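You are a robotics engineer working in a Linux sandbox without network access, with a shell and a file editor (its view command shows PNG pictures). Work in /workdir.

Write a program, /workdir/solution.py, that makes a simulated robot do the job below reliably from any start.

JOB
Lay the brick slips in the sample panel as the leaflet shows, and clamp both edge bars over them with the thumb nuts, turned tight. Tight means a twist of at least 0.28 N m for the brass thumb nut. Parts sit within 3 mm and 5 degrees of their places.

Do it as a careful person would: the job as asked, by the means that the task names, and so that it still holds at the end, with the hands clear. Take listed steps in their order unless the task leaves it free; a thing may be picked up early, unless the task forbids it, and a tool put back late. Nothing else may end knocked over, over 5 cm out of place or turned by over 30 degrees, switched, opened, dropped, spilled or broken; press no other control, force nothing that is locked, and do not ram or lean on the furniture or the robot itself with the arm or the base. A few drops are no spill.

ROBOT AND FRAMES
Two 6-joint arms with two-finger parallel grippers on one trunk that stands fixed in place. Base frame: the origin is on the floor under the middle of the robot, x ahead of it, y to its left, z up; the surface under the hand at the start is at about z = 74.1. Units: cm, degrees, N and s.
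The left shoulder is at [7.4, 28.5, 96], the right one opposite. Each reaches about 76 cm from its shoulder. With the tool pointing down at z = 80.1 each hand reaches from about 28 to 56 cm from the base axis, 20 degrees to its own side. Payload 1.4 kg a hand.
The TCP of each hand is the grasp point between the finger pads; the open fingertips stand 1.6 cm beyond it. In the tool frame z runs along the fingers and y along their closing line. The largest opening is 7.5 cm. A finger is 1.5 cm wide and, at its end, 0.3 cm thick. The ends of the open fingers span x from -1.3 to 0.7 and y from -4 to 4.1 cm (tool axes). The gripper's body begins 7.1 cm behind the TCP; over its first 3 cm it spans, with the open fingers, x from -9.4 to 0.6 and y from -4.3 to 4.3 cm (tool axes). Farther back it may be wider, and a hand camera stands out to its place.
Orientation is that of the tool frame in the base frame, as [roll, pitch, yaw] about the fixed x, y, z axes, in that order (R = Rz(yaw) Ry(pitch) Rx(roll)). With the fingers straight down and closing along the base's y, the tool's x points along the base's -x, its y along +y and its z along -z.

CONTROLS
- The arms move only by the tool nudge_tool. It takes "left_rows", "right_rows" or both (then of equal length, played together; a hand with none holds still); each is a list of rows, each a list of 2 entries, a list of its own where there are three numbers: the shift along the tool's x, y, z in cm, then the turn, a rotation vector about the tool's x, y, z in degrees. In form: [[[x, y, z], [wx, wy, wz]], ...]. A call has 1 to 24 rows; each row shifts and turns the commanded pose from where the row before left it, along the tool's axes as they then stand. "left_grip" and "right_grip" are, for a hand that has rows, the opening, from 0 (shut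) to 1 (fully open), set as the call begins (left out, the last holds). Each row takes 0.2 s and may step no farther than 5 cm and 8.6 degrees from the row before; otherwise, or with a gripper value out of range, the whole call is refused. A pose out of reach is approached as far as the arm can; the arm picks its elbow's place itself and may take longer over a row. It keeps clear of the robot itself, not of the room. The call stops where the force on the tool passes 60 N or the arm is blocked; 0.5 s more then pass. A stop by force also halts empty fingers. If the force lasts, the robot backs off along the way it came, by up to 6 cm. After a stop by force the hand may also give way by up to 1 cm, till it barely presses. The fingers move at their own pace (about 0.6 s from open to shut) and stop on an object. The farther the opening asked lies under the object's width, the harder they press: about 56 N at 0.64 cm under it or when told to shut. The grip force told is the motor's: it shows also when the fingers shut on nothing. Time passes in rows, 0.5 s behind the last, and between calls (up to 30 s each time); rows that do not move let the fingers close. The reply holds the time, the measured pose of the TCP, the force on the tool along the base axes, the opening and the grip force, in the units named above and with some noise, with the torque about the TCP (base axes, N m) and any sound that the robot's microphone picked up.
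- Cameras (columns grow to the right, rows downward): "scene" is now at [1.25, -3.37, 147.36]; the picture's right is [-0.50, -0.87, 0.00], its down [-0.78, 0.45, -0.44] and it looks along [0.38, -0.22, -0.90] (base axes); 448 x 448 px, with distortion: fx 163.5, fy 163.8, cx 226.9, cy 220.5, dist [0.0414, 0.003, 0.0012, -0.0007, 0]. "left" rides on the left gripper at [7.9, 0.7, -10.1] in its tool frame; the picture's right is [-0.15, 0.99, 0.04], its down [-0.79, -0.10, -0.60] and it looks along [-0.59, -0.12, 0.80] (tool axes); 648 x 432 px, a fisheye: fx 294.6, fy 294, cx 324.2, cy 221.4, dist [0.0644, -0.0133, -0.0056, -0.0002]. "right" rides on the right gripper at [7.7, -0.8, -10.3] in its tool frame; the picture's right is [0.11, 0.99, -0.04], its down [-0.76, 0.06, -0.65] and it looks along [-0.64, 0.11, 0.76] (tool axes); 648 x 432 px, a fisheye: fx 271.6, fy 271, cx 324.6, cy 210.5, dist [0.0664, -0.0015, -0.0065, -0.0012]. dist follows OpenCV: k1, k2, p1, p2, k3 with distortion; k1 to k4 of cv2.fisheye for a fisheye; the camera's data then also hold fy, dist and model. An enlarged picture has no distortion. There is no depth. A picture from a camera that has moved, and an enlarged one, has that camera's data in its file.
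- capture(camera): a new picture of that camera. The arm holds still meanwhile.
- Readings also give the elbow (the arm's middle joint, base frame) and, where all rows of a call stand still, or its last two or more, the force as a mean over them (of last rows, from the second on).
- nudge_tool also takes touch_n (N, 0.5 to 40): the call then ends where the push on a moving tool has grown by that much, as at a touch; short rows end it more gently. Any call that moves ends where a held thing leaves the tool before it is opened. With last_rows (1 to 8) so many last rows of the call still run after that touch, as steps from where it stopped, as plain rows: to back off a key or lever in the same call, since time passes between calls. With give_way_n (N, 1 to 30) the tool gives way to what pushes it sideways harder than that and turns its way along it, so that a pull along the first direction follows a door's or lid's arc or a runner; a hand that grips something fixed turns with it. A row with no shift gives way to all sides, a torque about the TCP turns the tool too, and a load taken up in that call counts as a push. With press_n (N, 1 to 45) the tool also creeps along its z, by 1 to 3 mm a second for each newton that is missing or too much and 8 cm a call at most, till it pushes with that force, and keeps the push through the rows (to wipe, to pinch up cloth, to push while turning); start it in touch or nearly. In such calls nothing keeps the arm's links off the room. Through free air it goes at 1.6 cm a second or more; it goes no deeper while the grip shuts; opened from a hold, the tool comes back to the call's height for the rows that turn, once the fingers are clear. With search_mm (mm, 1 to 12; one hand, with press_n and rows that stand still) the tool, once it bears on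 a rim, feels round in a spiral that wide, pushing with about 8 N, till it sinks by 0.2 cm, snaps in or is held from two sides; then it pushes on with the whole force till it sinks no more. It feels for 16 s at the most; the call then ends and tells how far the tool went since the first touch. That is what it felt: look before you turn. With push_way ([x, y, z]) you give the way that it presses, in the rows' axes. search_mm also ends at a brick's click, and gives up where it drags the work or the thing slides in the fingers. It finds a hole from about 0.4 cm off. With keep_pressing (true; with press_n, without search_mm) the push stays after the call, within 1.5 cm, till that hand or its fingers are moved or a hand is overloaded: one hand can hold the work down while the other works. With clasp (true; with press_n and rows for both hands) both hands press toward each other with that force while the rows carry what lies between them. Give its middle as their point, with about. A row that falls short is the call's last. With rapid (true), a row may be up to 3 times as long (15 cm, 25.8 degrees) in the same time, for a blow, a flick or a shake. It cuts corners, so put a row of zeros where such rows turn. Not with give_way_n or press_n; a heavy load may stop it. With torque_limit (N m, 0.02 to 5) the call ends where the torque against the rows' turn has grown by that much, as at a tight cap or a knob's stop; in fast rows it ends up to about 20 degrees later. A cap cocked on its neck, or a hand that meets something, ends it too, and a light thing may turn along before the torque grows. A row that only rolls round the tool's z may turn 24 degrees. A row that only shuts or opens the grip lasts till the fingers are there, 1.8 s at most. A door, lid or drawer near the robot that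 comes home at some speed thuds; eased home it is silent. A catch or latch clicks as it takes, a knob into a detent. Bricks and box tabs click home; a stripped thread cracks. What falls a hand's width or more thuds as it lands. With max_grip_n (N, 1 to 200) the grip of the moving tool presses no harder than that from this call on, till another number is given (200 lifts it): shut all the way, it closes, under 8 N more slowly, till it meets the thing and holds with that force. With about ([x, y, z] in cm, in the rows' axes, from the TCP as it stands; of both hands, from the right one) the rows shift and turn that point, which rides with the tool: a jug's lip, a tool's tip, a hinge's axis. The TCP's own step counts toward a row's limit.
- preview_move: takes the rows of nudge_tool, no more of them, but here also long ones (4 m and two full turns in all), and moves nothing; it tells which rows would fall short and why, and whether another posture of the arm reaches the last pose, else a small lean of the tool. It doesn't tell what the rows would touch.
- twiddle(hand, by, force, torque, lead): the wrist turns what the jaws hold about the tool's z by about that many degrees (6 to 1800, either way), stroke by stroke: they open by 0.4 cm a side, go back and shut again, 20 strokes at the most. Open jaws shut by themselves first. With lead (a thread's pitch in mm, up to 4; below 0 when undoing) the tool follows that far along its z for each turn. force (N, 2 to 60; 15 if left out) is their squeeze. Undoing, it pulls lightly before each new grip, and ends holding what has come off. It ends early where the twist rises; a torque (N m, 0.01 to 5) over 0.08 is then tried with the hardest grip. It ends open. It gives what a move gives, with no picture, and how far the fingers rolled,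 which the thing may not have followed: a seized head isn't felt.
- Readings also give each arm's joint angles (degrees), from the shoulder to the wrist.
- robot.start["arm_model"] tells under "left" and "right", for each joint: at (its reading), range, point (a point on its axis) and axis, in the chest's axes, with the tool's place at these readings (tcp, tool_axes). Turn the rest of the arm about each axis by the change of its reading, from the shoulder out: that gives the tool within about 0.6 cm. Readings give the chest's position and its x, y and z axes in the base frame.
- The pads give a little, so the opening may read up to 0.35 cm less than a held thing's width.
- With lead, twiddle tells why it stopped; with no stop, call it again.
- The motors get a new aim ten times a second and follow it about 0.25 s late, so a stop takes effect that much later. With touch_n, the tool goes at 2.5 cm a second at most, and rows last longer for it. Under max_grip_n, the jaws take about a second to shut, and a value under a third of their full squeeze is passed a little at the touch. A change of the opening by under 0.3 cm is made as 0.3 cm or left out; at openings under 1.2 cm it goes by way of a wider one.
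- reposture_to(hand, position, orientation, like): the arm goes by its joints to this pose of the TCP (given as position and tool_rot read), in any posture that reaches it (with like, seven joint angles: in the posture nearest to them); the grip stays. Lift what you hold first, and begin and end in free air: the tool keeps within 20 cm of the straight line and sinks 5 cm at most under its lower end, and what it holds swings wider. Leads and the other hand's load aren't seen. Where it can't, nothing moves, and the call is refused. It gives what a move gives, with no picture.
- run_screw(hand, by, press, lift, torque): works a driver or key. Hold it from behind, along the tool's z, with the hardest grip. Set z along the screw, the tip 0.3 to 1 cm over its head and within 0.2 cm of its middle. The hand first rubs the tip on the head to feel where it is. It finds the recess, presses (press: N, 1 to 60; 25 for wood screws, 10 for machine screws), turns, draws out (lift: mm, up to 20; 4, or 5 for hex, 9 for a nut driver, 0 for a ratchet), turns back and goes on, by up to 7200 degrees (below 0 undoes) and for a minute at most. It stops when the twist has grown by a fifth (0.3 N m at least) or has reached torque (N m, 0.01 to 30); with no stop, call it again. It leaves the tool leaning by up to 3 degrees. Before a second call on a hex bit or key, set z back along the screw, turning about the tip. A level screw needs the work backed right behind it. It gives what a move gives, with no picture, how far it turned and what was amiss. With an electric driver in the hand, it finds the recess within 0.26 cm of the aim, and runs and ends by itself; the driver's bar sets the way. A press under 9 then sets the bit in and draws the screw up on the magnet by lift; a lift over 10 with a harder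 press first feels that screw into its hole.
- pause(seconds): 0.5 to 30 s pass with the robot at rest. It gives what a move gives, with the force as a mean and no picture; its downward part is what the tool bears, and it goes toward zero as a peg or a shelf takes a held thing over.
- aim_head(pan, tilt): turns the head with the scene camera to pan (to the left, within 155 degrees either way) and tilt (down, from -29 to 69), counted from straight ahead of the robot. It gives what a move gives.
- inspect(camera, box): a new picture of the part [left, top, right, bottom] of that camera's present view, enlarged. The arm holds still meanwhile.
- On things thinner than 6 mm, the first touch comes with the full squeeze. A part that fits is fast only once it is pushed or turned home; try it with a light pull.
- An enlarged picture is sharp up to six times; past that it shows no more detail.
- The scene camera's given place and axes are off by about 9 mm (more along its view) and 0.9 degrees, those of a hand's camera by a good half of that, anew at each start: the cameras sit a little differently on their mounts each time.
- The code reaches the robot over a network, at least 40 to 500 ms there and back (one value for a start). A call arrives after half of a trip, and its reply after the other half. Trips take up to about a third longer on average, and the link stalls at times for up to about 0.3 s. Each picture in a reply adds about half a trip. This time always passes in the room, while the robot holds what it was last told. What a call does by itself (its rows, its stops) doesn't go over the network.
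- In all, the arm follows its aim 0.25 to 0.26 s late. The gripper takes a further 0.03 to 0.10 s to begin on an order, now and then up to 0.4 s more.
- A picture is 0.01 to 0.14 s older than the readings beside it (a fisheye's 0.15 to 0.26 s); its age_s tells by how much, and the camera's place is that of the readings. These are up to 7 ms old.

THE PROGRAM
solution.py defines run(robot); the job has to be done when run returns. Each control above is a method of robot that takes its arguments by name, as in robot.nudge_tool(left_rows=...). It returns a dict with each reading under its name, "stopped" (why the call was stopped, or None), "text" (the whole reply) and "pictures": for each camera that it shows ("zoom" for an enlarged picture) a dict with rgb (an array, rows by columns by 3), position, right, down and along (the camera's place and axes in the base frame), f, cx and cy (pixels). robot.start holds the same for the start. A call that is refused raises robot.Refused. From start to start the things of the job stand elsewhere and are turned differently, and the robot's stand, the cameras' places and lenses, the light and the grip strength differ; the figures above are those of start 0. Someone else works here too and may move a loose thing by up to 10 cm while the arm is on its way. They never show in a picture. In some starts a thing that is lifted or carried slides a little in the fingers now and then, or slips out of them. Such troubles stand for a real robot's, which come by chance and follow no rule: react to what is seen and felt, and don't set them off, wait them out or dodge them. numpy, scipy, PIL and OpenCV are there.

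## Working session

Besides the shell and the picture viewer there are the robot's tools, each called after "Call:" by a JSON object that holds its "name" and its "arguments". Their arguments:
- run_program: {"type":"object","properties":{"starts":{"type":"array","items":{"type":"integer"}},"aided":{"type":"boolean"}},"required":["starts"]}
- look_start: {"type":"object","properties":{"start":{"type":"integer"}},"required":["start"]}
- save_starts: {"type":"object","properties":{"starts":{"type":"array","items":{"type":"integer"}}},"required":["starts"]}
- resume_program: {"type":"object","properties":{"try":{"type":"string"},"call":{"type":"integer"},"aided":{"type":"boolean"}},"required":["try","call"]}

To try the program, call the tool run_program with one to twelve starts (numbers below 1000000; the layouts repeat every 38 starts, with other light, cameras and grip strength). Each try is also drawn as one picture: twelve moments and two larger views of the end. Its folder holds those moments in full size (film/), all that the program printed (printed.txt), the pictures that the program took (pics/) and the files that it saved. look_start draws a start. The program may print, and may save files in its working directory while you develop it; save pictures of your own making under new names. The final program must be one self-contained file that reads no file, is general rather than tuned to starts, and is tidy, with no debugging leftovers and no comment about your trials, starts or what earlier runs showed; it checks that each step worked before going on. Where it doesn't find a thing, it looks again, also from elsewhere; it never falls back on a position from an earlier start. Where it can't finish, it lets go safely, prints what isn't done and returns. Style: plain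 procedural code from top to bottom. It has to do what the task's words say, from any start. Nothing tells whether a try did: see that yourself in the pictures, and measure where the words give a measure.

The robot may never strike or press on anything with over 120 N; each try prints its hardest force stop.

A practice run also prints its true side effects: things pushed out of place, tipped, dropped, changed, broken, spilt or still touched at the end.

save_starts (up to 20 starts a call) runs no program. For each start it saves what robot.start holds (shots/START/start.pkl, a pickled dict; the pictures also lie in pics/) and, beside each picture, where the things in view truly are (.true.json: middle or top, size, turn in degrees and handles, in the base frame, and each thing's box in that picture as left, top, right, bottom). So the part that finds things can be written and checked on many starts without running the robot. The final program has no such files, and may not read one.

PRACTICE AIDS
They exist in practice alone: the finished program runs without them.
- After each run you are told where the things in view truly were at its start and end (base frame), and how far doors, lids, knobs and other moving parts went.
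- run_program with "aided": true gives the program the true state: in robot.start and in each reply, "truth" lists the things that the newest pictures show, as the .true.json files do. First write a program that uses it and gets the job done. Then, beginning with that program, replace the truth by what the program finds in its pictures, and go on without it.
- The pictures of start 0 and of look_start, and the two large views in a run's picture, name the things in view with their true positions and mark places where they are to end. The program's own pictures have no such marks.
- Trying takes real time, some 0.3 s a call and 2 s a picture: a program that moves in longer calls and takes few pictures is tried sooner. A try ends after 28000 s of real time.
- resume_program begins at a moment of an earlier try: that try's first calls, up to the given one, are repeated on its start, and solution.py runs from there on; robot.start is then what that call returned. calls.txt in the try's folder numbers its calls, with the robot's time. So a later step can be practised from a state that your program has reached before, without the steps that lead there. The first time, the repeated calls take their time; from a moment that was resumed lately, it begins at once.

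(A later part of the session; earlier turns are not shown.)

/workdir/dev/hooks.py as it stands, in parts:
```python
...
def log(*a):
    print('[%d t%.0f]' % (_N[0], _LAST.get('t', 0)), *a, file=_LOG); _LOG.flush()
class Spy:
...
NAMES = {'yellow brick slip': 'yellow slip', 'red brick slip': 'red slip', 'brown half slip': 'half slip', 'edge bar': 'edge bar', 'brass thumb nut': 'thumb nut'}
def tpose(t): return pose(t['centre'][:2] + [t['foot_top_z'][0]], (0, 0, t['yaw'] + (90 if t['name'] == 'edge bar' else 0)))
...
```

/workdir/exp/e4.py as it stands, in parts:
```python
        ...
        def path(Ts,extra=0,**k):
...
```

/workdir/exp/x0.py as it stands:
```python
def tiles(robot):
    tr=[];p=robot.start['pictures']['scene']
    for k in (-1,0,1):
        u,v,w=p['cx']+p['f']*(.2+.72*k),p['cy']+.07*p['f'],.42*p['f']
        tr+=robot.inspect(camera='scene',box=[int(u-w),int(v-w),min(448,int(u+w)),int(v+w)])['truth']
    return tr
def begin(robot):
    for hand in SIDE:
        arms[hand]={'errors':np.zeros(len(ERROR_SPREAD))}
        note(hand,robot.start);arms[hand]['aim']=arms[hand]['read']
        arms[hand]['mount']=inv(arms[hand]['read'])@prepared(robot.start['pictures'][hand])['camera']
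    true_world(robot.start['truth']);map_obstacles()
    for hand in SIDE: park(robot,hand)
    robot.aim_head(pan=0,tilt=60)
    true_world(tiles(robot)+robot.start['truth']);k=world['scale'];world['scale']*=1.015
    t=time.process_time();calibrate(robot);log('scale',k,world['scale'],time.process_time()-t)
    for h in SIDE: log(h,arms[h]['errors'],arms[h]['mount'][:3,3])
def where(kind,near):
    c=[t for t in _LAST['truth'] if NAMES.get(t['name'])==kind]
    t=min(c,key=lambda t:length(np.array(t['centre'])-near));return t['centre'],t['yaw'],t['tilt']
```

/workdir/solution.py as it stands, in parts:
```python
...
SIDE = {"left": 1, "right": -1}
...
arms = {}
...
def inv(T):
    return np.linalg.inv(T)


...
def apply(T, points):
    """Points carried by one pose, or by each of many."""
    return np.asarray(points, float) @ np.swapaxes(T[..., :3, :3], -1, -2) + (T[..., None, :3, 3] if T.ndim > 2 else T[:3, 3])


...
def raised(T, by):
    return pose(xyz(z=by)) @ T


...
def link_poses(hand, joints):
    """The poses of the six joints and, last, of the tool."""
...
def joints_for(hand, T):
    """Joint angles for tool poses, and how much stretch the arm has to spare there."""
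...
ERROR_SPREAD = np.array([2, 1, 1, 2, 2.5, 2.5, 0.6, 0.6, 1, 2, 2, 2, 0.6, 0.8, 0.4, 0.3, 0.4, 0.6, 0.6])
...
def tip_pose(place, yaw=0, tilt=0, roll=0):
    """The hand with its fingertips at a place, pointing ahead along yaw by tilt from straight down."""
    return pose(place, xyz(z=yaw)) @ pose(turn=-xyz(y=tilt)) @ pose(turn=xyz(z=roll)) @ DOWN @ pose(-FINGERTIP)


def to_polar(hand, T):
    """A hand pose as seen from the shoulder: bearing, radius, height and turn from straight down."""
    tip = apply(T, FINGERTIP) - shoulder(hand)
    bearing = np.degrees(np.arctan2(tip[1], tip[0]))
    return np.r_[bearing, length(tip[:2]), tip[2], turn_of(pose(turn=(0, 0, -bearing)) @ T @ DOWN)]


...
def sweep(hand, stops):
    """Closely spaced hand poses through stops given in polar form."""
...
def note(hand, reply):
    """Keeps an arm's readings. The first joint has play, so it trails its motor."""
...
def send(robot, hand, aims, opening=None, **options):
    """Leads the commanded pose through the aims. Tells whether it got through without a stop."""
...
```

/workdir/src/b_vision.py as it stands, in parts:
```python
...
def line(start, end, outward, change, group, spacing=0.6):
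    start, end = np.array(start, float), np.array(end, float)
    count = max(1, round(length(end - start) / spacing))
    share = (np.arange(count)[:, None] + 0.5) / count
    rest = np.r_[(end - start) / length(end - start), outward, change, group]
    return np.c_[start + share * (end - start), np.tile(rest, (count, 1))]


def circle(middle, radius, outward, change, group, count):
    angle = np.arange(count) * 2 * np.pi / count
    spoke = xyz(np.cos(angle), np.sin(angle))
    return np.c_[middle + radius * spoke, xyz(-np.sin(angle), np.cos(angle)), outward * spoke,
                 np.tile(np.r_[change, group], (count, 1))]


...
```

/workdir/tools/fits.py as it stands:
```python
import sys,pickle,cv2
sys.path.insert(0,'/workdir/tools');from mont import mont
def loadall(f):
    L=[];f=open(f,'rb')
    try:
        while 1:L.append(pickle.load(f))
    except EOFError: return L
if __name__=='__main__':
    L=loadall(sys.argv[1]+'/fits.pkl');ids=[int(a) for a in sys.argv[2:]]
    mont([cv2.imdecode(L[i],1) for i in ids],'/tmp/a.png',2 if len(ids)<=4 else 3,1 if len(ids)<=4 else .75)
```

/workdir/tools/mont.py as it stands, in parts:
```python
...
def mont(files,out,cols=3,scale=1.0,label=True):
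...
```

View /tmp/a.png

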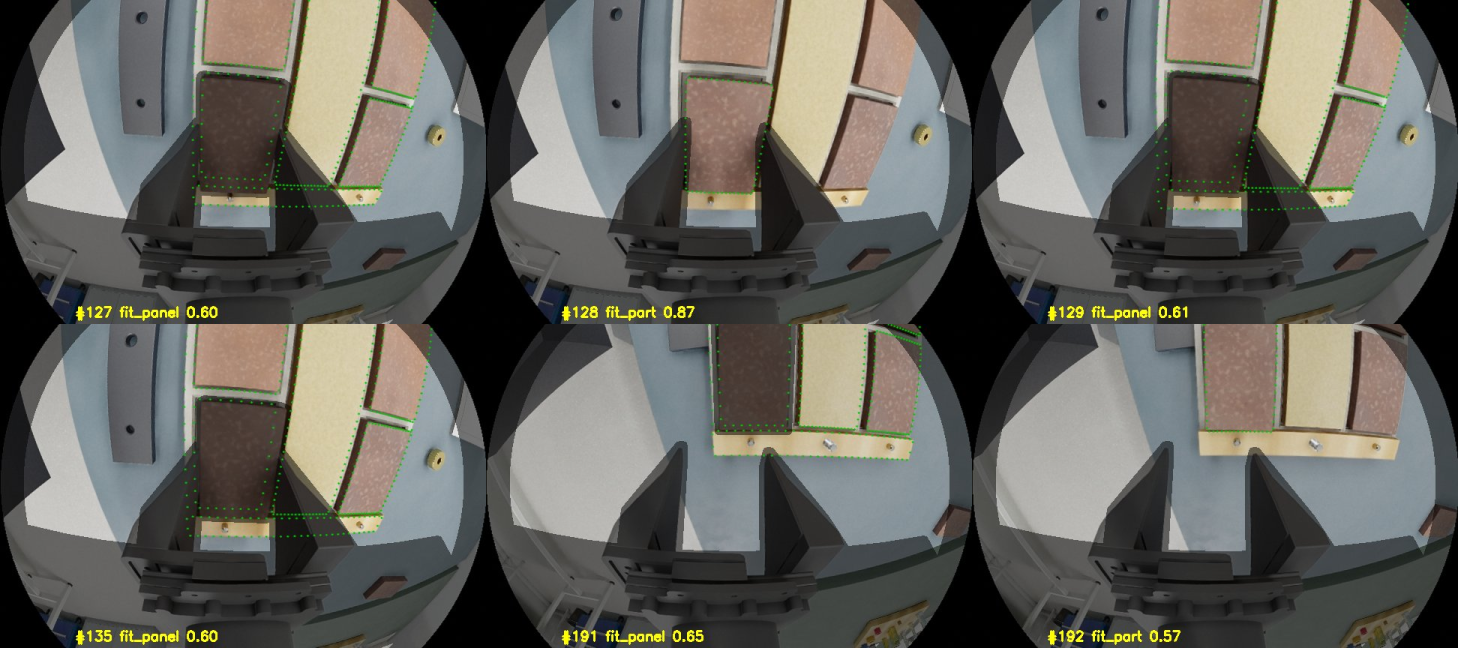

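```bash
cd /workdir && sed -n '290,360p' runs/020_start0/out.txt | cut -c1-120; python3 tools/fits.py runs/020_start0 142 143 126 127; python3 -c "
import json;print(json.load(open('shots/0/pics/000_scene.true.json'))[:2] if 1 else 0)" 2>&1 | cut -c1-900; sed -n '255,262p' runs/020_start0/calls.txt | cut -c1-250
```

```text
[294 t464]   lined False 13 [-0.27 -0.31 -0.56 -1.02  0.62 -0.01]
[296 t466]   move [-0.41  0.28 -1.13  0.41  0.58 -0.29] lead [-0.1  -0.04 -1.01] [-3.8, 4.1, 4.4]
[297 t466]    fit#148 fit_part 0.81 [-0.04 -0.08  0.27  0.14 -0.93  0.18]
[297 t466]    fit#149 fit_panel 0.61 [ 0.02  0.17  0.45  0.63  0.21 -0.02]
[302 t471]   settle False 5 [-0.15  0.11 -0.59 -0.1   0.41 -0.06]
[303 t471]    fit#150 fit_part 0.78 [-0.04 -0.04  0.36 -0.07 -2.76  0.09]
[303 t471]    fit#151 fit_panel 0.60 [ 0.03 -0.05 -0.06 -0.06 -0.04 -0.  ]
[308 t476]   settle False 5 [-0.11  0.1  -0.95  0.02  0.59 -0.04]
[309 t476]    fit#152 fit_part 0.71 [ 0.03  0.01  0.11 -0.22 -2.73  0.11]
[309 t476]    fit#153 fit_panel 0.61 [ 0.04 -0.01 -0.04 -0.18  0.02  0.03]
[314 t481]   settle False 5 [ 0.04 -0.14 -0.92 -0.3   0.17 -0.12]
[315 t481]    fit#154 fit_part 0.79 [-0.08  0.02  0.17 -0.34 -4.02 -0.02]
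[315 t481]    fit#155 fit_panel 0.60 [-0.19 -0.18 -0.14 -0.38  0.26  0.36]
[320 t486]   settle False 5 [ 0.03 -0.01 -0.37 -0.24 -0.12  0.84]
[321 t486]    fit#156 fit_part 0.81 [-0.64 -0.   -0.23  0.06 -1.13  0.19]
[321 t486]    fit#157 fit_panel 0.60 [-0.14 -0.1   0.1  -0.17 -0.73 -0.7 ]
[326 t491]   settle False 5 [-0.1  -0.51 -0.07 -0.26  0.63  0.08]
[327 t491]    fit#158 fit_part 0.82 [-0.08 -0.    0.04 -0.2  -2.23  0.08]
[327 t491]    fit#159 fit_panel 0.61 [-0.   -0.08  0.01 -0.15 -0.25 -0.14]
[327 t491]   lined False 31 [-0.18 -0.51 -0.1   1.64  0.12 -0.17]
[328 t493]   move [-0.27 -0.35 -0.06  0.3   0.76 -0.33] lead [-2.8  -0.7  -5.36] [0.8, 1.0, 26.9]
[329 t494]   move [-0.29 -0.27  0.01 -0.78  0.57 -0.25] lead [-3.1  -0.97 -5.37] [4.3, 1.9, 26.2]
[330 t494]    fit#160 fit_part 0.82 [ 0.04 -0.01 -0.01 -0.05 -1.85 -0.12]
[330 t494]    fit#161 fit_panel 0.60 [ 0.23  0.15  0.08  0.05 -0.2  -0.03]
[333 t497]   settle False 3 [-0.09 -0.43  0.3  -0.86  0.34 -0.08]
[334 t497]    fit#162 fit_part 0.84 [ 0.02 -0.    0.    0.03 -1.16  0.09]
[334 t497]    fit#163 fit_panel 0.61 [ 0.03 -0.07 -0.01 -0.06 -0.13  0.02]
[337 t500]   settle False 3 [-0.13 -0.36  0.25  0.04  0.12 -0.08]
[338 t500]    fit#164 fit_part 0.84 [-0.    0.   -0.01  0.05 -0.28  0.01]
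[338 t500]    fit#165 fit_panel 0.62 [ 0.01  0.   -0.02  0.24 -0.26 -0.3 ]
[341 t503]   settle False 3 [-0.08 -0.26  0.22 -0.88  0.37 -0.34]
[342 t503]    fit#166 fit_part 0.86 [-0.17 -0.01 -0.05  0.22 -0.53  0.05]
[342 t503]    fit#167 fit_panel 0.64 [ 0.07 -0.02 -0.01 -0.1  -0.24 -0.03]
[342 t503]   lined False 13 [-0.15 -0.48  0.26 -0.52  0.6  -0.44]
[344 t505]   move [-0.15 -0.61 -0.23 -0.61  0.73 -0.09] lead [-2.9  -1.37 -2.68] [3.8, 7.5, 7.1]
[345 t505]    fit#168 fit_part 0.89 [-0.   -0.   -0.02  0.18 -0.22  0.06]
[345 t505]    fit#169 fit_panel 0.63 [-0.11 -0.04  0.09 -0.01  0.38 -0.25]
[350 t510]   settle False 5 [-0.14 -0.46 -0.08 -0.08  0.42 -0.3 ]
[351 t510]    fit#170 fit_part 0.87 [-0.   -0.    0.01  0.26 -0.1   0.06]
[351 t510]    fit#171 fit_panel 0.64 [ 0.04 -0.03 -0.01 -0.02 -0.05  0.05]
[356 t515]   settle False 5 [ 0.05 -0.33 -0.06 -0.06  0.34  0.04]
[357 t515]    fit#172 fit_part 0.84 [-0.    0.01  0.02  0.24  0.08  0.03]
[357 t515]    fit#173 fit_panel 0.63 [ 0.29 -0.19  0.03 -0.08  0.08 -0.04]
[362 t520]   settle False 5 [ 0.23 -0.21 -0.08 -0.56 -0.6   0.3 ]
[363 t520]    fit#174 fit_part 0.77 [ 0.18  0.02  0.    0.25 -0.    0.05]
[363 t520]    fit#175 fit_panel 0.56 [ 0.28 -0.4   0.08 -0.25 -0.4  -0.64]
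[368 t525]   settle False 5 [-0.12 -0.19  0.04 -0.02  0.29 -0.28]
[369 t525]    fit#176 fit_part 0.78 [-0.01 -0.01  0.03  0.08  0.21  0.08]
[369 t525]    fit#177 fit_panel 0.59 [ 0.01 -0.07  0.03 -0.19 -0.19 -0.22]
[371 t528]   settle True 2 [ 0.06  0.01  0.   -0.26  0.24 -0.33]
[372 t528]    fit#178 fit_part 0.85 [-0.21  0.01  0.2   0.07 -2.03  0.08]
[372 t528]    fit#179 fit_panel 0.59 [ 0.26 -0.2   0.02 -0.1  -0.   -0.17]
[372 t528]   lined False 28 [-0.26 -0.35 -0.16  1.74 -0.12 -0.64]
[373 t529]   move [ 0.18  0.01 -0.04  1.01 -1.04  0.13] lead [-3.29 -5.03 -2.76] [10.3, 10.8, 3.7]
[374 t530]   move [ 0.69  0.42  0.16  0.84 -2.05  1.18] lead [-2.61 -4.62 -2.63] [4.7, 13.8, 2.3]
[375 t530]    fit#180 fit_part 0.83 [0.02 0.05 0.   0.63 0.46 0.38]
[375 t530]    fit#181 fit_panel 0.22 [ 0.16 -0.64 -0.15  0.15  0.53 -0.67]
[375 t530]    fit#182 fit_panel 0.57 [ 0.94 -0.77 -0.04  0.25 -0.12 -1.29]
[378 t533]   settle False 3 [ 0.42  0.35  0.29  0.49 -1.64  0.47]
[379 t533]    fit#183 fit_part 0.78 [ 0.    0.01 -0.01  0.43  0.03  0.29]
[379 t533]    fit#184 fit_panel 0.23 [-0.01 -0.48 -0.08  0.17  0.49 -0.39]
[379 t533]    fit#185 fit_panel 0.59 [ 0.79 -0.57  0.05  0.07 -0.07 -0.87]
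[382 t536]   settle False 3 [ 0.55  0.36  0.23  0.42 -0.33  0.3 ]
[383 t536]    fit#186 fit_part 0.74 [-0.02  0.04 -0.1   0.31 -0.82  0.17]
[383 t536]    fit#187 fit_panel 0.23 [ 0.06 -0.48 -0.09 -0.02  0.66 -0.15]
[383 t536]    fit#188 fit_panel 0.58 [ 0.87 -0.58  0.01 -0.    0.14 -0.63]
[386 t540]   settle False 3 [ 0.09  0.16 -0.14  0.11 -0.4  -0.16]
[387 t540]    fit#189 fit_part 0.75 [-0.14  0.06  0.02  0.45  0.24  0.14]
[387 t540]    fit#190 fit_panel 0.58 [ 0.27  0.04 -0.03  0.04  0.26  0.19]
[387 t540]   lined True 13 [-0.07 -0.23 -0.18  0.26 -0.03 -0.12]
[389 t544]   move [ 2.54  2.26  2.08  6.44 -6.7   0.1 ] lead [-0.15 -0.19  0.02] [0.8, -0.5, -2.1]
Traceback (most recent call last):
  File "<string>", line 2, in <module>
    import json;print(json.load(open('shots/0/pics/000_scene.true.json'))[:2] if 1 else 0)
                      ~~~~~~~~~~~~~~~~~~~~~~~~~~~~~~~~~~~~~~~~~~~~~~~~~~~^^^^
KeyError: slice(None, 2, None)
255 431.7 s capture
256 432.9 s nudge_tool
257 433.8 s nudge_tool
258 434.1 s capture
259 435.3 s nudge_tool
260 436.5 s nudge_tool
261 436.7 s capture
262 437.9 s nudge_tool
```

View /tmp/a.png

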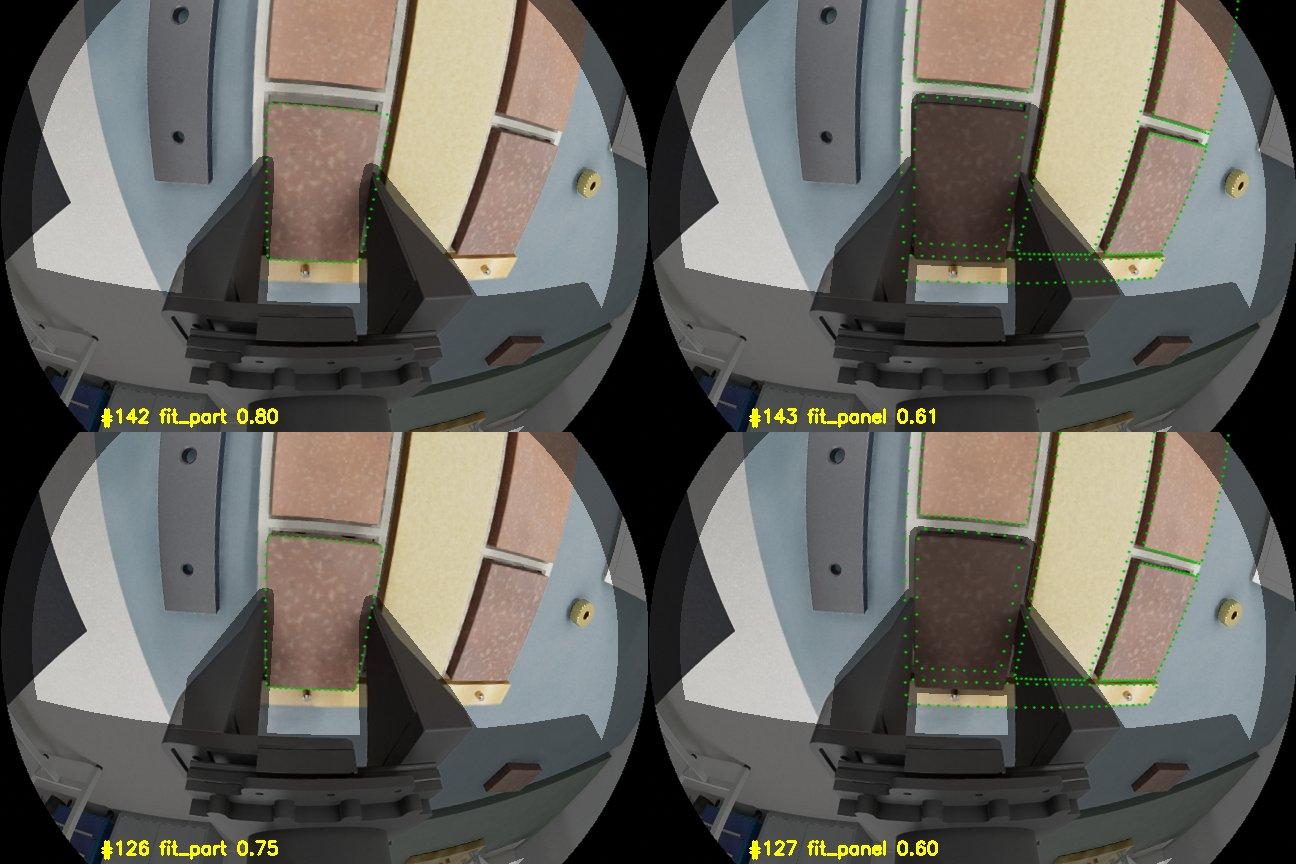

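```bash
cd /workdir && cat > exp/x5.py <<'EOF'
def run(robot):
    robot=Spy(robot);hand='right'
    for h in SIDE:
        arms[h]={'errors':np.zeros(len(ERROR_SPREAD))}
        note(h,robot.start);arms[h]['aim']=arms[h]['read']
    arm=arms[hand];out=[]
    for place,yaw,tilt in (((29,-46,86),77,10),((52,-40,86),0,10)):
        T=tip_pose(place,yaw,tilt)
        send(robot,hand,sweep(hand,[to_polar(hand,arm['read']),to_polar(hand,raised(T,4)),to_polar(hand,T)]))
        u0=joints_for(hand,arm['aim'])[0];rows=[]
        for s in np.r_[np.arange(0,2.6,.2),np.arange(2.6,-2.6,-.2),np.arange(-2.6,2.1,.2)]:
            u=u0+s*np.array([1,-1,1,1,1,1.5])
            send(robot,hand,[link_poses(hand,u)[-1]])
            rows.append(np.r_[u-u0,arm['joints']-u0,_LAST['rep'][hand+'_force']])
        out.append((u0,np.array(rows)))
    pickle.dump(out,open('fr.pkl','wb'))
EOF
cat src/[a-f]_*.py dev/hooks.py exp/x0.py exp/x5.py > solution.py
```

```text
(no output)
```

Call:
{"name": "run_program", "arguments": {"starts": [0,3], "aided": true}}

```text
start 0: the program ran to its end; ended at 126 s after 128 calls; force stops 0; side effects: none; picture: runs/021_start0/film.png
truly, at the start (base frame, cm): sample panel middle [38.7, -32.9, 76.2], turned -103.0 degrees; yellow brick slip middle [39.0, 1.1, 74.8], turned -132.0 degrees; yellow brick slip middle [29.7, -61.9, 74.8], turned -6.0 degrees; red brick slip middle [41.2, 16.2, 74.8], turned 177.0 degrees; red brick slip middle [25.8, -73.3, 74.8], turned 147.0 degrees; brown half slip middle [52.3, -0.8, 74.8], turned 161.0 degrees; brown half slip middle [55.7, 10.6, 74.8], turned 46.0 degrees; brown half slip middle [54.4, -76.7, 74.8], turned -28.0 degrees; brown half slip middle [50.4, -65.8, 74.8],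 turned -140.0 degrees; edge bar middle [24.2, -14.0, 74.6], turned -14.0 degrees; edge bar middle [23.4, -35.7, 74.6], turned -15.0 degrees; brass thumb nut middle [53.1, -49.5, 74.8], turned 83.0 degrees; brass thumb nut middle [56.9, -16.5, 74.8], turned 111.0 degrees; fence nut middle [48.9, 30.4, 74.9], turned -96.0 degrees; cross screwdriver middle [36.0, 39.8, 75.6], turned 55.0 degrees
truly, at the end (base frame, cm): sample panel middle [38.7, -32.9, 76.2], turned -103.0 degrees; yellow brick slip middle [39.0, 1.1, 74.8], turned -132.0 degrees; yellow brick slip middle [29.7, -61.9, 74.8], turned -6.0 degrees; red brick slip middle [41.2, 16.2, 74.8], turned 177.0 degrees; red brick slip middle [25.8, -73.3, 74.8], turned 147.0 degrees; brown half slip middle [52.3, -0.8, 74.8], turned 161.0 degrees; brown half slip middle [55.7, 10.6, 74.8], turned 46.0 degrees; brown half slip middle [54.4, -76.7, 74.8], turned -28.0 degrees; brown half slip middle [50.4, -65.8, 74.8], turned -140.0 degrees; edge bar middle [24.2, -14.0, 74.6], turned -14.0 degrees; edge bar middle [23.4, -35.7, 74.6], turned -15.0 degrees; brass thumb nut middle [53.1, -49.5, 74.8], turned 83.0 degrees; brass thumb nut middle [56.9, -16.5, 74.8], turned 111.0 degrees; leaflet middle [69.4, -28.6, 86.9], turned -102.0 degrees; fence nut middle [48.9, 30.4, 74.9], turned -96.0 degrees; cross screwdriver middle [36.0, 39.8, 75.6], turned 55.0 degrees

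start 3: the program ran to its end; ended at 134 s after 129 calls; force stops 0; side effects: none; picture: runs/021_start3/film.png
truly, at the start (base frame, cm): sample panel middle [38.4, -14.8, 75.8], turned -95.0 degrees; yellow brick slip middle [33.3, 24.9, 74.4], turned -7.0 degrees; yellow brick slip middle [28.5, -45.0, 74.4], turned 8.0 degrees; red brick slip middle [34.3, 15.9, 74.4], turned -12.0 degrees; red brick slip middle [29.4, -61.2, 74.4], turned 142.0 degrees; brown half slip middle [57.2, 7.5, 74.4], turned -113.0 degrees; brown half slip middle [34.4, 36.2, 74.4], turned -109.0 degrees; brown half slip middle [59.3, -42.6, 74.4], turned 7.0 degrees; brown half slip middle [52.2, -57.6, 74.4], turned -150.0 degrees; edge bar middle [24.8, -1.5, 74.1], turned -5.0 degrees; edge bar middle [21.9, -25.5, 74.1], turned -5.0 degrees; brass thumb nut middle [52.1, 17.8, 74.4], turned -47.0 degrees; brass thumb nut middle [36.4, -50.8, 74.4], turned 133.0 degrees; leaflet middle [68.6, -17.3, 86.3], turned -95.0 degrees; fence nut middle [46.3, 46.8, 74.3], turned -141.0 degrees
truly, at the end (base frame, cm): sample panel middle [38.4, -14.8, 75.8], turned -95.0 degrees; yellow brick slip middle [33.3, 24.9, 74.4], turned -7.0 degrees; yellow brick slip middle [28.5, -45.0, 74.4], turned 8.0 degrees; red brick slip middle [34.3, 15.9, 74.4], turned -12.0 degrees; red brick slip middle [29.4, -61.2, 74.4], turned 142.0 degrees; brown half slip middle [57.2, 7.5, 74.4], turned -113.0 degrees; brown half slip middle [34.4, 36.2, 74.4], turned -109.0 degrees; brown half slip middle [59.3, -42.6, 74.4], turned 7.0 degrees; brown half slip middle [52.2, -57.6, 74.4], turned -150.0 degrees; edge bar middle [24.8, -1.5, 74.1], turned -5.0 degrees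; edge bar middle [21.9, -25.5, 74.1], turned -5.0 degrees; brass thumb nut middle [52.1, 17.8, 74.4], turned -47.0 degrees; brass thumb nut middle [36.4, -50.8, 74.4], turned 133.0 degrees; leaflet middle [68.6, -17.3, 86.3], turned -95.0 degrees; fence nut middle [46.3, 46.8, 74.3], turned -141.0 degrees
```

```bash
cd /workdir && cat > tools/fr.py <<'EOF'
import pickle,numpy as np,cv2,sys
im=np.full((4*230,6*240,3),255,np.uint8);r=0
for s in sys.argv[1:]:
    for u0,R in pickle.load(open(s+'/fr.pkl','rb')):
        print(u0.round(1))
        for j in range(6):
            ox,oy=j*240+120,r*230+115
            for g in range(-4,5):
                cv2.line(im,(ox+g*27,oy-108),(ox+g*27,oy+108),(225,225,225) if g else (150,150,150));cv2.line(im,(ox-108,oy+g*27),(ox+108,oy+g*27),(225,225,225) if g else (150,150,150))
            P=np.c_[ox+R[:,j]*27,oy-R[:,6+j]*27]
            cv2.polylines(im,[np.int32(P*16)],False,(200,0,0),1,cv2.LINE_AA,4)
            for p in P: cv2.circle(im,(int(p[0]*16),int(p[1]*16)),20,(0,0,220),-1,cv2.LINE_AA,4)
        r+=1
cv2.imwrite('/tmp/a.png',im)
EOF
python3 tools/fr.py runs/021_start0 runs/021_start3
```

```text
[ -32.6    6.4  121.    55.9   80.6 -109.9]
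[-12.   48.5  58.6  63.1  87.9 -11.8]
[ -32.6    6.4  121.    55.9   80.6 -109.9]
[-12.   48.5  58.6  63.1  87.9 -11.8]
```

View /tmp/a.png

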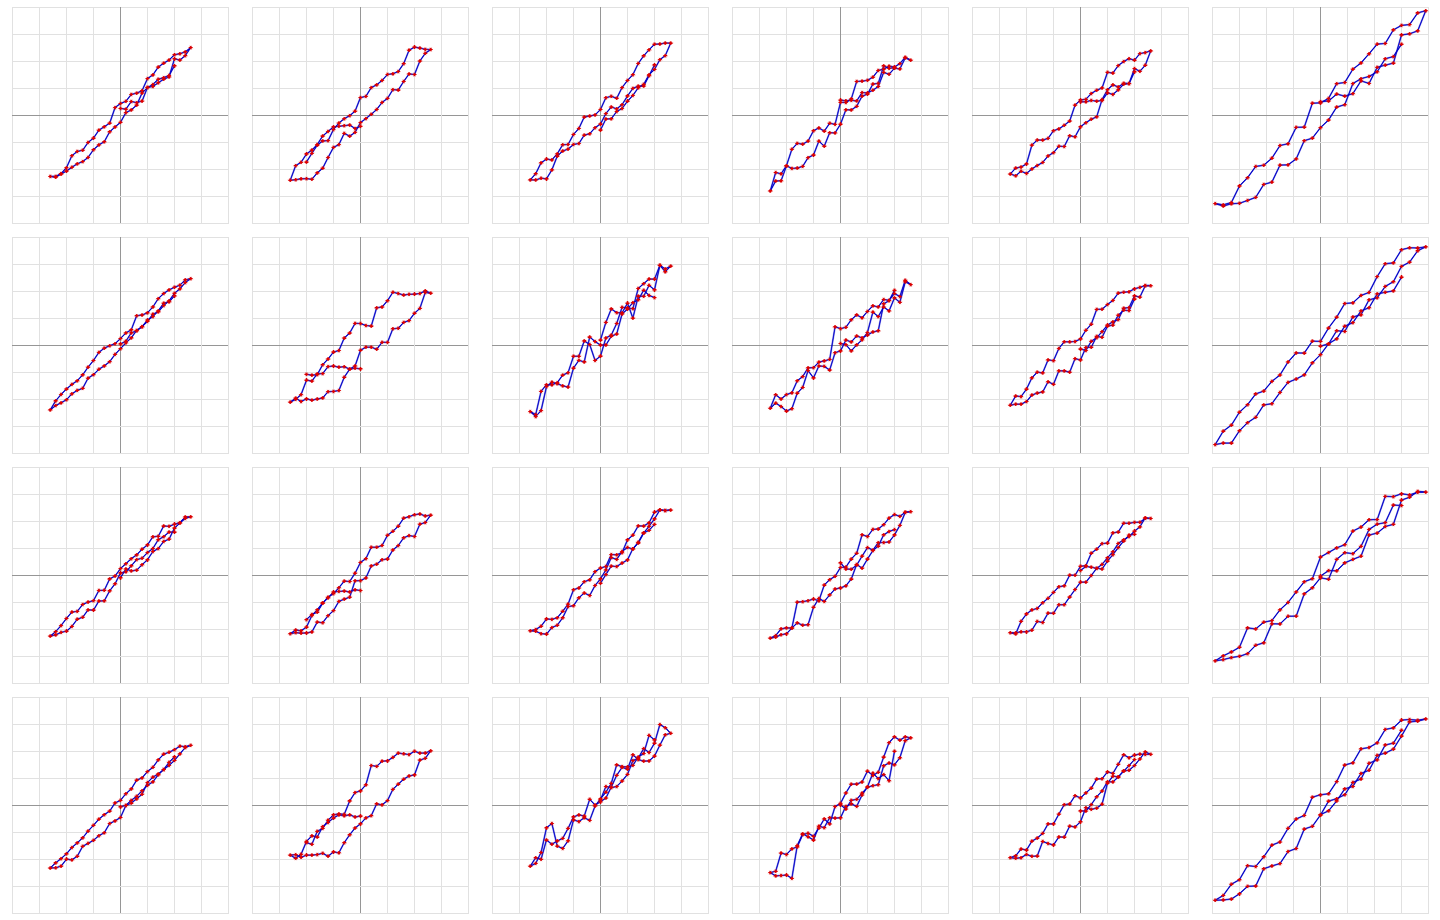

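```bash
cd /workdir && cat > exp/x6.py <<'EOF'
def run(robot):
    r=robot.capture(camera='right')
    pan=[t for t in r['truth'] if t['name']=='sample panel'][0];print(pan)
    for t in r['truth']:
        if t['name'] in NAMES: print(t['name'],apply(inv(tpose(pan)),t['centre']),t['yaw']-pan['yaw'],t['tilt'],t['foot_top_z'])
    robot.inspect(camera='right',box=[240,190,400,310])
    robot.inspect(camera='scene',box=[270,215,340,285])
EOF
cat src/[a-f]_*.py dev/hooks.py exp/x0.py exp/x6.py > solution.py
```

```text
(no output)
```

Call:
{"name": "resume_program", "arguments": {"try": "020_start0", "call": 289, "aided": true}}

```text
start 0: the program ran to its end; ended at 461 s after 3 calls; force stops 0; side effects: bp panel is still touched; bp half3 is still touched; picture: runs/022_start0/film.png
truly, at the start (base frame, cm): sample panel middle [38.7, -32.9, 76.2], turned -103.0 degrees; yellow brick slip middle [39.0, 1.1, 74.8], turned -132.0 degrees; yellow brick slip middle [29.7, -61.9, 74.8], turned -6.0 degrees; red brick slip middle [41.2, 16.2, 74.8], turned 177.0 degrees; red brick slip middle [25.8, -73.3, 74.8], turned 147.0 degrees; brown half slip middle [52.3, -0.8, 74.8], turned 161.0 degrees; brown half slip middle [55.7, 10.6, 74.8], turned 46.0 degrees; brown half slip middle [54.4, -76.7, 74.8], turned -28.0 degrees; brown half slip middle [50.4, -65.8, 74.8], turned -140.0 degrees; edge bar middle [24.2, -14.0, 74.6], turned -14.0 degrees; edge bar middle [23.4, -35.7, 74.6], turned -15.0 degrees; brass thumb nut middle [53.1, -49.5, 74.8], turned 83.0 degrees; brass thumb nut middle [56.9, -16.5, 74.8], turned 111.0 degrees; fence nut middle [48.9, 30.4, 74.9], turned -96.0 degrees; cross screwdriver middle [36.0, 39.8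, 75.6], turned 55.0 degrees
truly, at the end (base frame, cm): sample panel middle [38.7, -32.9, 76.2], turned -103.0 degrees; yellow brick slip middle [40.9, -23.3, 76.0], turned -103.0 degrees; yellow brick slip middle [36.6, -42.5, 76.0], turned -103.0 degrees; red brick slip middle [32.4, -31.6, 76.0], turned 77.0 degrees; red brick slip middle [45.0, -34.4, 76.0], turned -102.0 degrees; brown half slip middle [35.6, -17.0, 76.0], turned 78.0 degrees; brown half slip middle [41.8, -48.8, 76.0], turned 78.0 degrees; brown half slip middle [54.4, -76.7, 74.8], turned -28.0 degrees; brown half slip middle [29.2, -46.2, 76.3], turned -102.0 degrees; edge bar middle [24.2, -14.0, 74.6], turned -14.0 degrees; edge bar middle [23.4, -35.7, 74.6], turned -15.0 degrees; brass thumb nut middle [53.1, -49.5, 74.8], turned 83.0 degrees; leaflet middle [69.4, -28.6, 86.9], turned -102.0 degrees; cross screwdriver middle [36.0, 39.8, 75.6], turned 55.0 degrees
{'name': 'sample panel', 'centre': [38.7, -32.9, 76.2], 'size': [43.6, 20.1, 4.2], 'yaw': -103.0, 'tilt': 0, 'foot_top_z': [74.1, 78.3]}
yellow brick slip [-9.85 -0.02  1.9 ] 0.0 0 [75.3, 76.7]
yellow brick slip [9.83 0.11 1.9 ] 0.0 0 [75.3, 76.7]
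red brick slip [ 0.15 -6.43  1.9 ] 180.0 0 [75.3, 76.7]
red brick slip [0.04 6.48 1.9 ] 1.0 0 [75.3, 76.7]
brown half slip [-14.8  -6.6   1.9] 181.0 0 [75.3, 76.7]
brown half slip [14.8  6.6  1.9] 181.0 0 [75.3, 76.7]
brown half slip [39.15 25.15  0.7 ] 75.0 0 [74.1, 75.5]
brown half slip [15.1  -6.26  2.2 ] 1.0 4 [75.3, 77.4]
edge bar [-15.15 -18.38   0.5 ] 89.0 0 [74.1, 75.1]
edge bar [  6.17 -14.28   0.5 ] 88.0 0 [74.1, 75.1]
brass thumb nut [12.94 17.77  0.7 ] 186.0 0 [74.1, 75.5]
brass thumb nut [-20.07  14.04   0.7 ] 214.0 0 [74.1, 75.5]
```

```bash
cd /workdir && ls runs/022_start0/pics | tail -5; python3 -c "
import sys,glob,cv2;sys.path.insert(0,'tools');from mont import mont
mont([cv2.resize(cv2.imread(f),(640,480)) for f in sorted(glob.glob('runs/022_start0/pics/*zoom*.png'))[-2:]],'/tmp/a.png',2,1)"
```

```text
331_right.png
332_zoom.json
332_zoom.png
333_zoom.json
333_zoom.png
```

View /tmp/a.png

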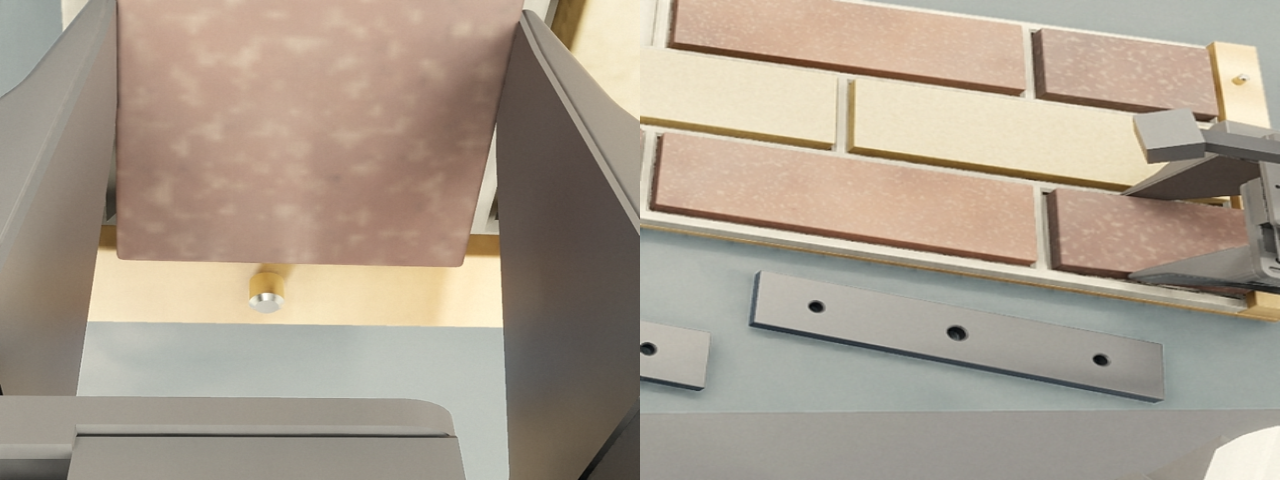

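```bash
cd /workdir && cat > exp/x5.py <<'EOF'
def run(robot):
    robot=Spy(robot);hand='right'
    for h in SIDE:
        arms[h]={'errors':np.zeros(len(ERROR_SPREAD))}
        note(h,robot.start);arms[h]['aim']=arms[h]['read']
    arm=arms[hand];out=[]
    for place,yaw,tilt in (((52,-40,86),0,10),((42,-20,84),-60,0)):
        T=tip_pose(place,yaw,tilt)
        send(robot,hand,sweep(hand,[to_polar(hand,arm['read']),to_polar(hand,raised(T,4)),to_polar(hand,T)]))
        u0=joints_for(hand,arm['aim'])[0];rows=[]
        for i in range(4):
            send(robot,hand,[arm['aim']]);r=_LAST['rep'];log(r['right_position'],r['right_tool_rot'],r['right_joint angles'],arm['joints'])
        for s in np.r_[np.arange(0,2.0,.2),np.arange(2.0,-2.0,-.2),np.arange(-2.0,.5,.2)]:
            u=u0+s*np.array([1,-1,1,1,1,1.5])
            send(robot,hand,[link_poses(hand,u)[-1]])
            rows.append(np.r_[u-u0,np.delete(_LAST['rep']['right_joint angles'],2)-u0,arm['joints']-u0])
        out.append((u0,np.array(rows)))
    pickle.dump(out,open('fr.pkl','wb'))
EOF
cat src/[a-f]_*.py dev/hooks.py exp/x0.py exp/x5.py > solution.py
```

```text
(no output)
```

Call:
{"name": "run_program", "arguments": {"starts": [5], "aided": true}}

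```text
start 5: the program ran to its end; ended at 94 s after 96 calls; force stops 0; side effects: none; picture: runs/023_start5/film.png
truly, at the start (base frame, cm): sample panel middle [37.0, -19.5, 76.1], turned -95.0 degrees; yellow brick slip middle [28.4, -48.4, 74.6], turned 174.0 degrees; yellow brick slip middle [32.8, 11.8, 74.6], turned 160.0 degrees; red brick slip middle [31.0, 32.5, 74.6], turned 106.0 degrees; red brick slip middle [25.0, -65.1, 74.6], turned -80.0 degrees; brown half slip middle [46.4, 20.5, 74.6], turned 117.0 degrees; brown half slip middle [72.1, 1.6, 74.6], turned -67.0 degrees; brown half slip middle [52.5, -43.1, 74.6], turned 94.0 degrees; brown half slip middle [55.6, -55.4, 74.6], turned 157.0 degrees; edge bar middle [22.2, -4.2, 74.3], turned 2.0 degrees; edge bar middle [20.0, -28.5, 74.3], turned -2.0 degrees; brass thumb nut middle [54.6, -1.2, 74.6], turned -48.0 degrees; brass thumb nut middle [50.0, -29.0, 74.6], turned -170.0 degrees; leaflet middle [71.0, -28.6, 86.4], turned -89.0 degrees
truly, at the end (base frame, cm): sample panel middle [37.0, -19.5, 76.1], turned -95.0 degrees; yellow brick slip middle [28.4, -48.4, 74.6], turned 174.0 degrees; yellow brick slip middle [32.8, 11.8, 74.6], turned 160.0 degrees; red brick slip middle [31.0, 32.5, 74.6], turned 106.0 degrees; red brick slip middle [25.0, -65.1, 74.6], turned -80.0 degrees; brown half slip middle [46.4, 20.5, 74.6], turned 117.0 degrees; brown half slip middle [72.1, 1.6, 74.6], turned -67.0 degrees; brown half slip middle [52.5, -43.1, 74.6], turned 94.0 degrees; brown half slip middle [55.6, -55.4, 74.6], turned 157.0 degrees; edge bar middle [22.2, -4.2, 74.3], turned 2.0 degrees; edge bar middle [20.0, -28.5, 74.3], turned -2.0 degrees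; brass thumb nut middle [54.6, -1.2, 74.6], turned -48.0 degrees; brass thumb nut middle [50.0, -29.0, 74.6], turned -170.0 degrees; leaflet middle [71.0, -28.6, 86.4], turned -89.0 degrees
```

```bash
cd /workdir && cat runs/023_start5/out.txt; python3 -c "
import pickle,numpy as np
np.set_printoptions(suppress=True,precision=2,linewidth=170)
u0,R=pickle.load(open('runs/023_start5/fr.pkl','rb'))[0]
A=R[:,6:12]-R[:,:6];B=R[:,12:]-R[:,:6];A-=(A-B).mean(0)
print(np.c_[R[:,0],A,B[:,1:4]]);print((A-B).std(0))"
```

```text
[2 t4] [51.66, -39.85, 87.96] [-179.5, 10.3, 179.6] [-11.7, 47.7, 0.0, 59.2, 62.9, 88.4, -11.2] [-11.67  47.66  59.26  62.88  88.49 -11.09]
[3 t6] [51.66, -39.85, 87.96] [-179.5, 10.3, 179.6] [-11.7, 47.7, 0.0, 59.2, 62.9, 88.4, -11.2] [-11.67  47.66  59.26  62.88  88.49 -11.09]
[4 t6] [51.66, -39.85, 87.96] [-179.5, 10.3, 179.6] [-11.7, 47.7, 0.0, 59.2, 62.9, 88.4, -11.2] [-11.67  47.66  59.26  62.88  88.49 -11.09]
[5 t7] [51.66, -39.85, 87.96] [-179.5, 10.3, 179.6] [-11.7, 47.7, 0.0, 59.2, 62.9, 88.4, -11.2] [-11.67  47.66  59.26  62.88  88.49 -11.09]
[50 t52] [42.18, -19.98, 86.0] [179.4, 0.3, 120.0] [9.2, 29.5, 0.0, 94.9, 54.9, 90.1, 69.2] [ 9.22 29.51 94.96 54.86 90.07 69.22]
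[51 t53] [42.18, -19.98, 86.0] [179.4, 0.3, 120.0] [9.2, 29.5, 0.0, 94.9, 54.9, 90.1, 69.2] [ 9.22 29.51 94.96 54.86 90.07 69.22]
[52 t54] [42.18, -19.98, 86.0] [179.4, 0.3, 120.0] [9.2, 29.5, 0.0, 94.9, 54.9, 90.1, 69.2] [ 9.22 29.51 94.96 54.86 90.07 69.22]
[53 t55] [42.18, -19.98, 86.0] [179.4, 0.3, 120.0] [9.2, 29.5, 0.0, 94.9, 54.9, 90.1, 69.2] [ 9.22 29.51 94.96 54.86 90.07 69.22]
[[ 0.    0.27 -0.82  0.61 -0.21  0.46  0.6  -0.86  0.66 -0.22]
 [ 0.2   0.17 -0.72  1.11 -0.61  0.26  0.4  -0.64  0.99 -0.55]
 [ 0.4  -0.03 -0.42  0.71 -0.11  0.16  0.1  -0.5   0.84 -0.23]
 [ 0.6  -0.13 -0.32  0.51 -0.41 -0.04 -0.2  -0.29  0.58 -0.38]
 [ 0.8  -0.23 -0.12  0.91 -0.71 -0.24 -0.3  -0.06  0.9  -0.63]
 [ 1.   -0.33  0.08  0.71 -0.61 -0.04 -0.4   0.06  0.81 -0.63]
 [ 1.2  -0.33  0.28  0.61 -0.41 -0.34 -0.3   0.36  0.49 -0.38]
 [ 1.4  -0.43  0.48  0.41 -0.61 -0.54 -0.4   0.45  0.46 -0.65]
 [ 1.6  -0.23  0.58  0.31 -0.31 -0.34 -0.6   0.55  0.33 -0.36]
 [ 1.8  -0.33  0.58  0.41 -0.61 -0.24 -0.4   0.6   0.45 -0.58]
 [ 2.   -0.33  0.38  0.61 -0.81 -0.44 -0.5   0.42  0.59 -0.73]
 [ 1.8  -0.13  0.28  0.81 -0.51 -0.24 -0.2   0.27  0.74 -0.54]
 [ 1.6  -0.13  0.08  0.61 -0.31 -0.14  0.1   0.08  0.65 -0.25]
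 [ 1.4   0.07 -0.12  0.41 -0.01  0.06  0.4  -0.07  0.42  0.03]
 [ 1.2   0.17 -0.12  0.01  0.29  0.26  0.3  -0.18  0.05  0.3 ]
 [ 1.    0.17 -0.32  0.01  0.49  0.06  0.5  -0.25 -0.12  0.5 ]
 [ 0.8   0.27 -0.62  0.31 -0.31  0.36  0.3  -0.63  0.31 -0.28]
 [ 0.6   0.37 -0.52  0.21 -0.01  0.56  0.5  -0.56  0.22  0.04]
 [ 0.4   0.27 -0.82  0.51 -0.21  0.46  0.7  -0.81  0.51 -0.15]
 [ 0.2   0.37 -0.62  0.41  0.19  0.36  0.5  -0.5   0.25  0.26]
 [ 0.    0.17 -0.82  0.51  0.29  0.26  0.3  -0.75  0.51  0.29]
 [-0.2   0.07 -0.32 -0.29  0.39  0.06  0.4  -0.33 -0.22  0.38]
 [-0.4   0.27 -0.42 -0.09  0.29  0.26  0.3  -0.38 -0.23  0.42]
 [-0.6   0.17 -0.62  0.11  0.19  0.16  0.4  -0.6   0.07  0.2 ]
 [-0.8   0.17 -0.52  0.21  0.39  0.36  0.6  -0.56  0.33  0.31]
 [-1.    0.07 -0.72  0.71 -0.21  0.16  0.3  -0.8   0.77 -0.32]
 [-1.2   0.27 -0.62  0.41 -0.01  0.36  0.6  -0.71  0.56 -0.1 ]
 [-1.4   0.17 -0.62  0.21  0.19  0.16  0.3  -0.58  0.08  0.34]
 [-1.6   0.27 -0.32 -0.29  0.49  0.36  0.5  -0.37 -0.3   0.49]
 [-1.8   0.27 -0.32 -0.39  0.49  0.26  0.3  -0.25 -0.59  0.66]
 [-2.    0.27 -0.42 -0.29  0.69  0.36  0.5  -0.38 -0.35  0.66]
 [-1.8   0.07 -0.32  0.01  0.09  0.16  0.2  -0.37  0.05  0.04]
 [-1.6  -0.03 -0.12  0.21 -0.11  0.06 -0.1  -0.07  0.14 -0.13]
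 [-1.4  -0.13  0.08  0.01 -0.31 -0.14 -0.4   0.04  0.11 -0.41]
 [-1.2  -0.23  0.28 -0.19 -0.01 -0.34 -0.4   0.34 -0.29  0.07]
 [-1.   -0.33  0.48 -0.39 -0.21 -0.14 -0.3   0.54 -0.49 -0.13]
 [-0.8  -0.33  0.38  0.61 -0.51 -0.34 -0.4   0.29  0.76 -0.61]
 [-0.6  -0.43  0.68  0.31 -0.51 -0.24 -0.3   0.61  0.46 -0.58]
 [-0.4  -0.53  0.48  0.61 -0.71 -0.44 -0.6   0.37  0.74 -0.82]
 [-0.2  -0.33  0.68  0.41 -0.21 -0.24 -0.6   0.6   0.46 -0.26]
 [ 0.   -0.33  0.68  0.31 -0.31 -0.14 -0.3   0.62  0.32 -0.3 ]
 [ 0.2  -0.33  0.68  0.21 -0.51 -0.34 -0.4   0.6   0.28 -0.55]
 [ 0.4  -0.33  0.68  0.21 -0.01 -0.14 -0.2   0.67  0.25 -0.04]]
[0.03 0.06 0.09 0.07 0.04 0.05]
```

```bash
cd /workdir && python3 tools/fits.py runs/020_start3 174 175 176 177
```

```text
(no output)
```

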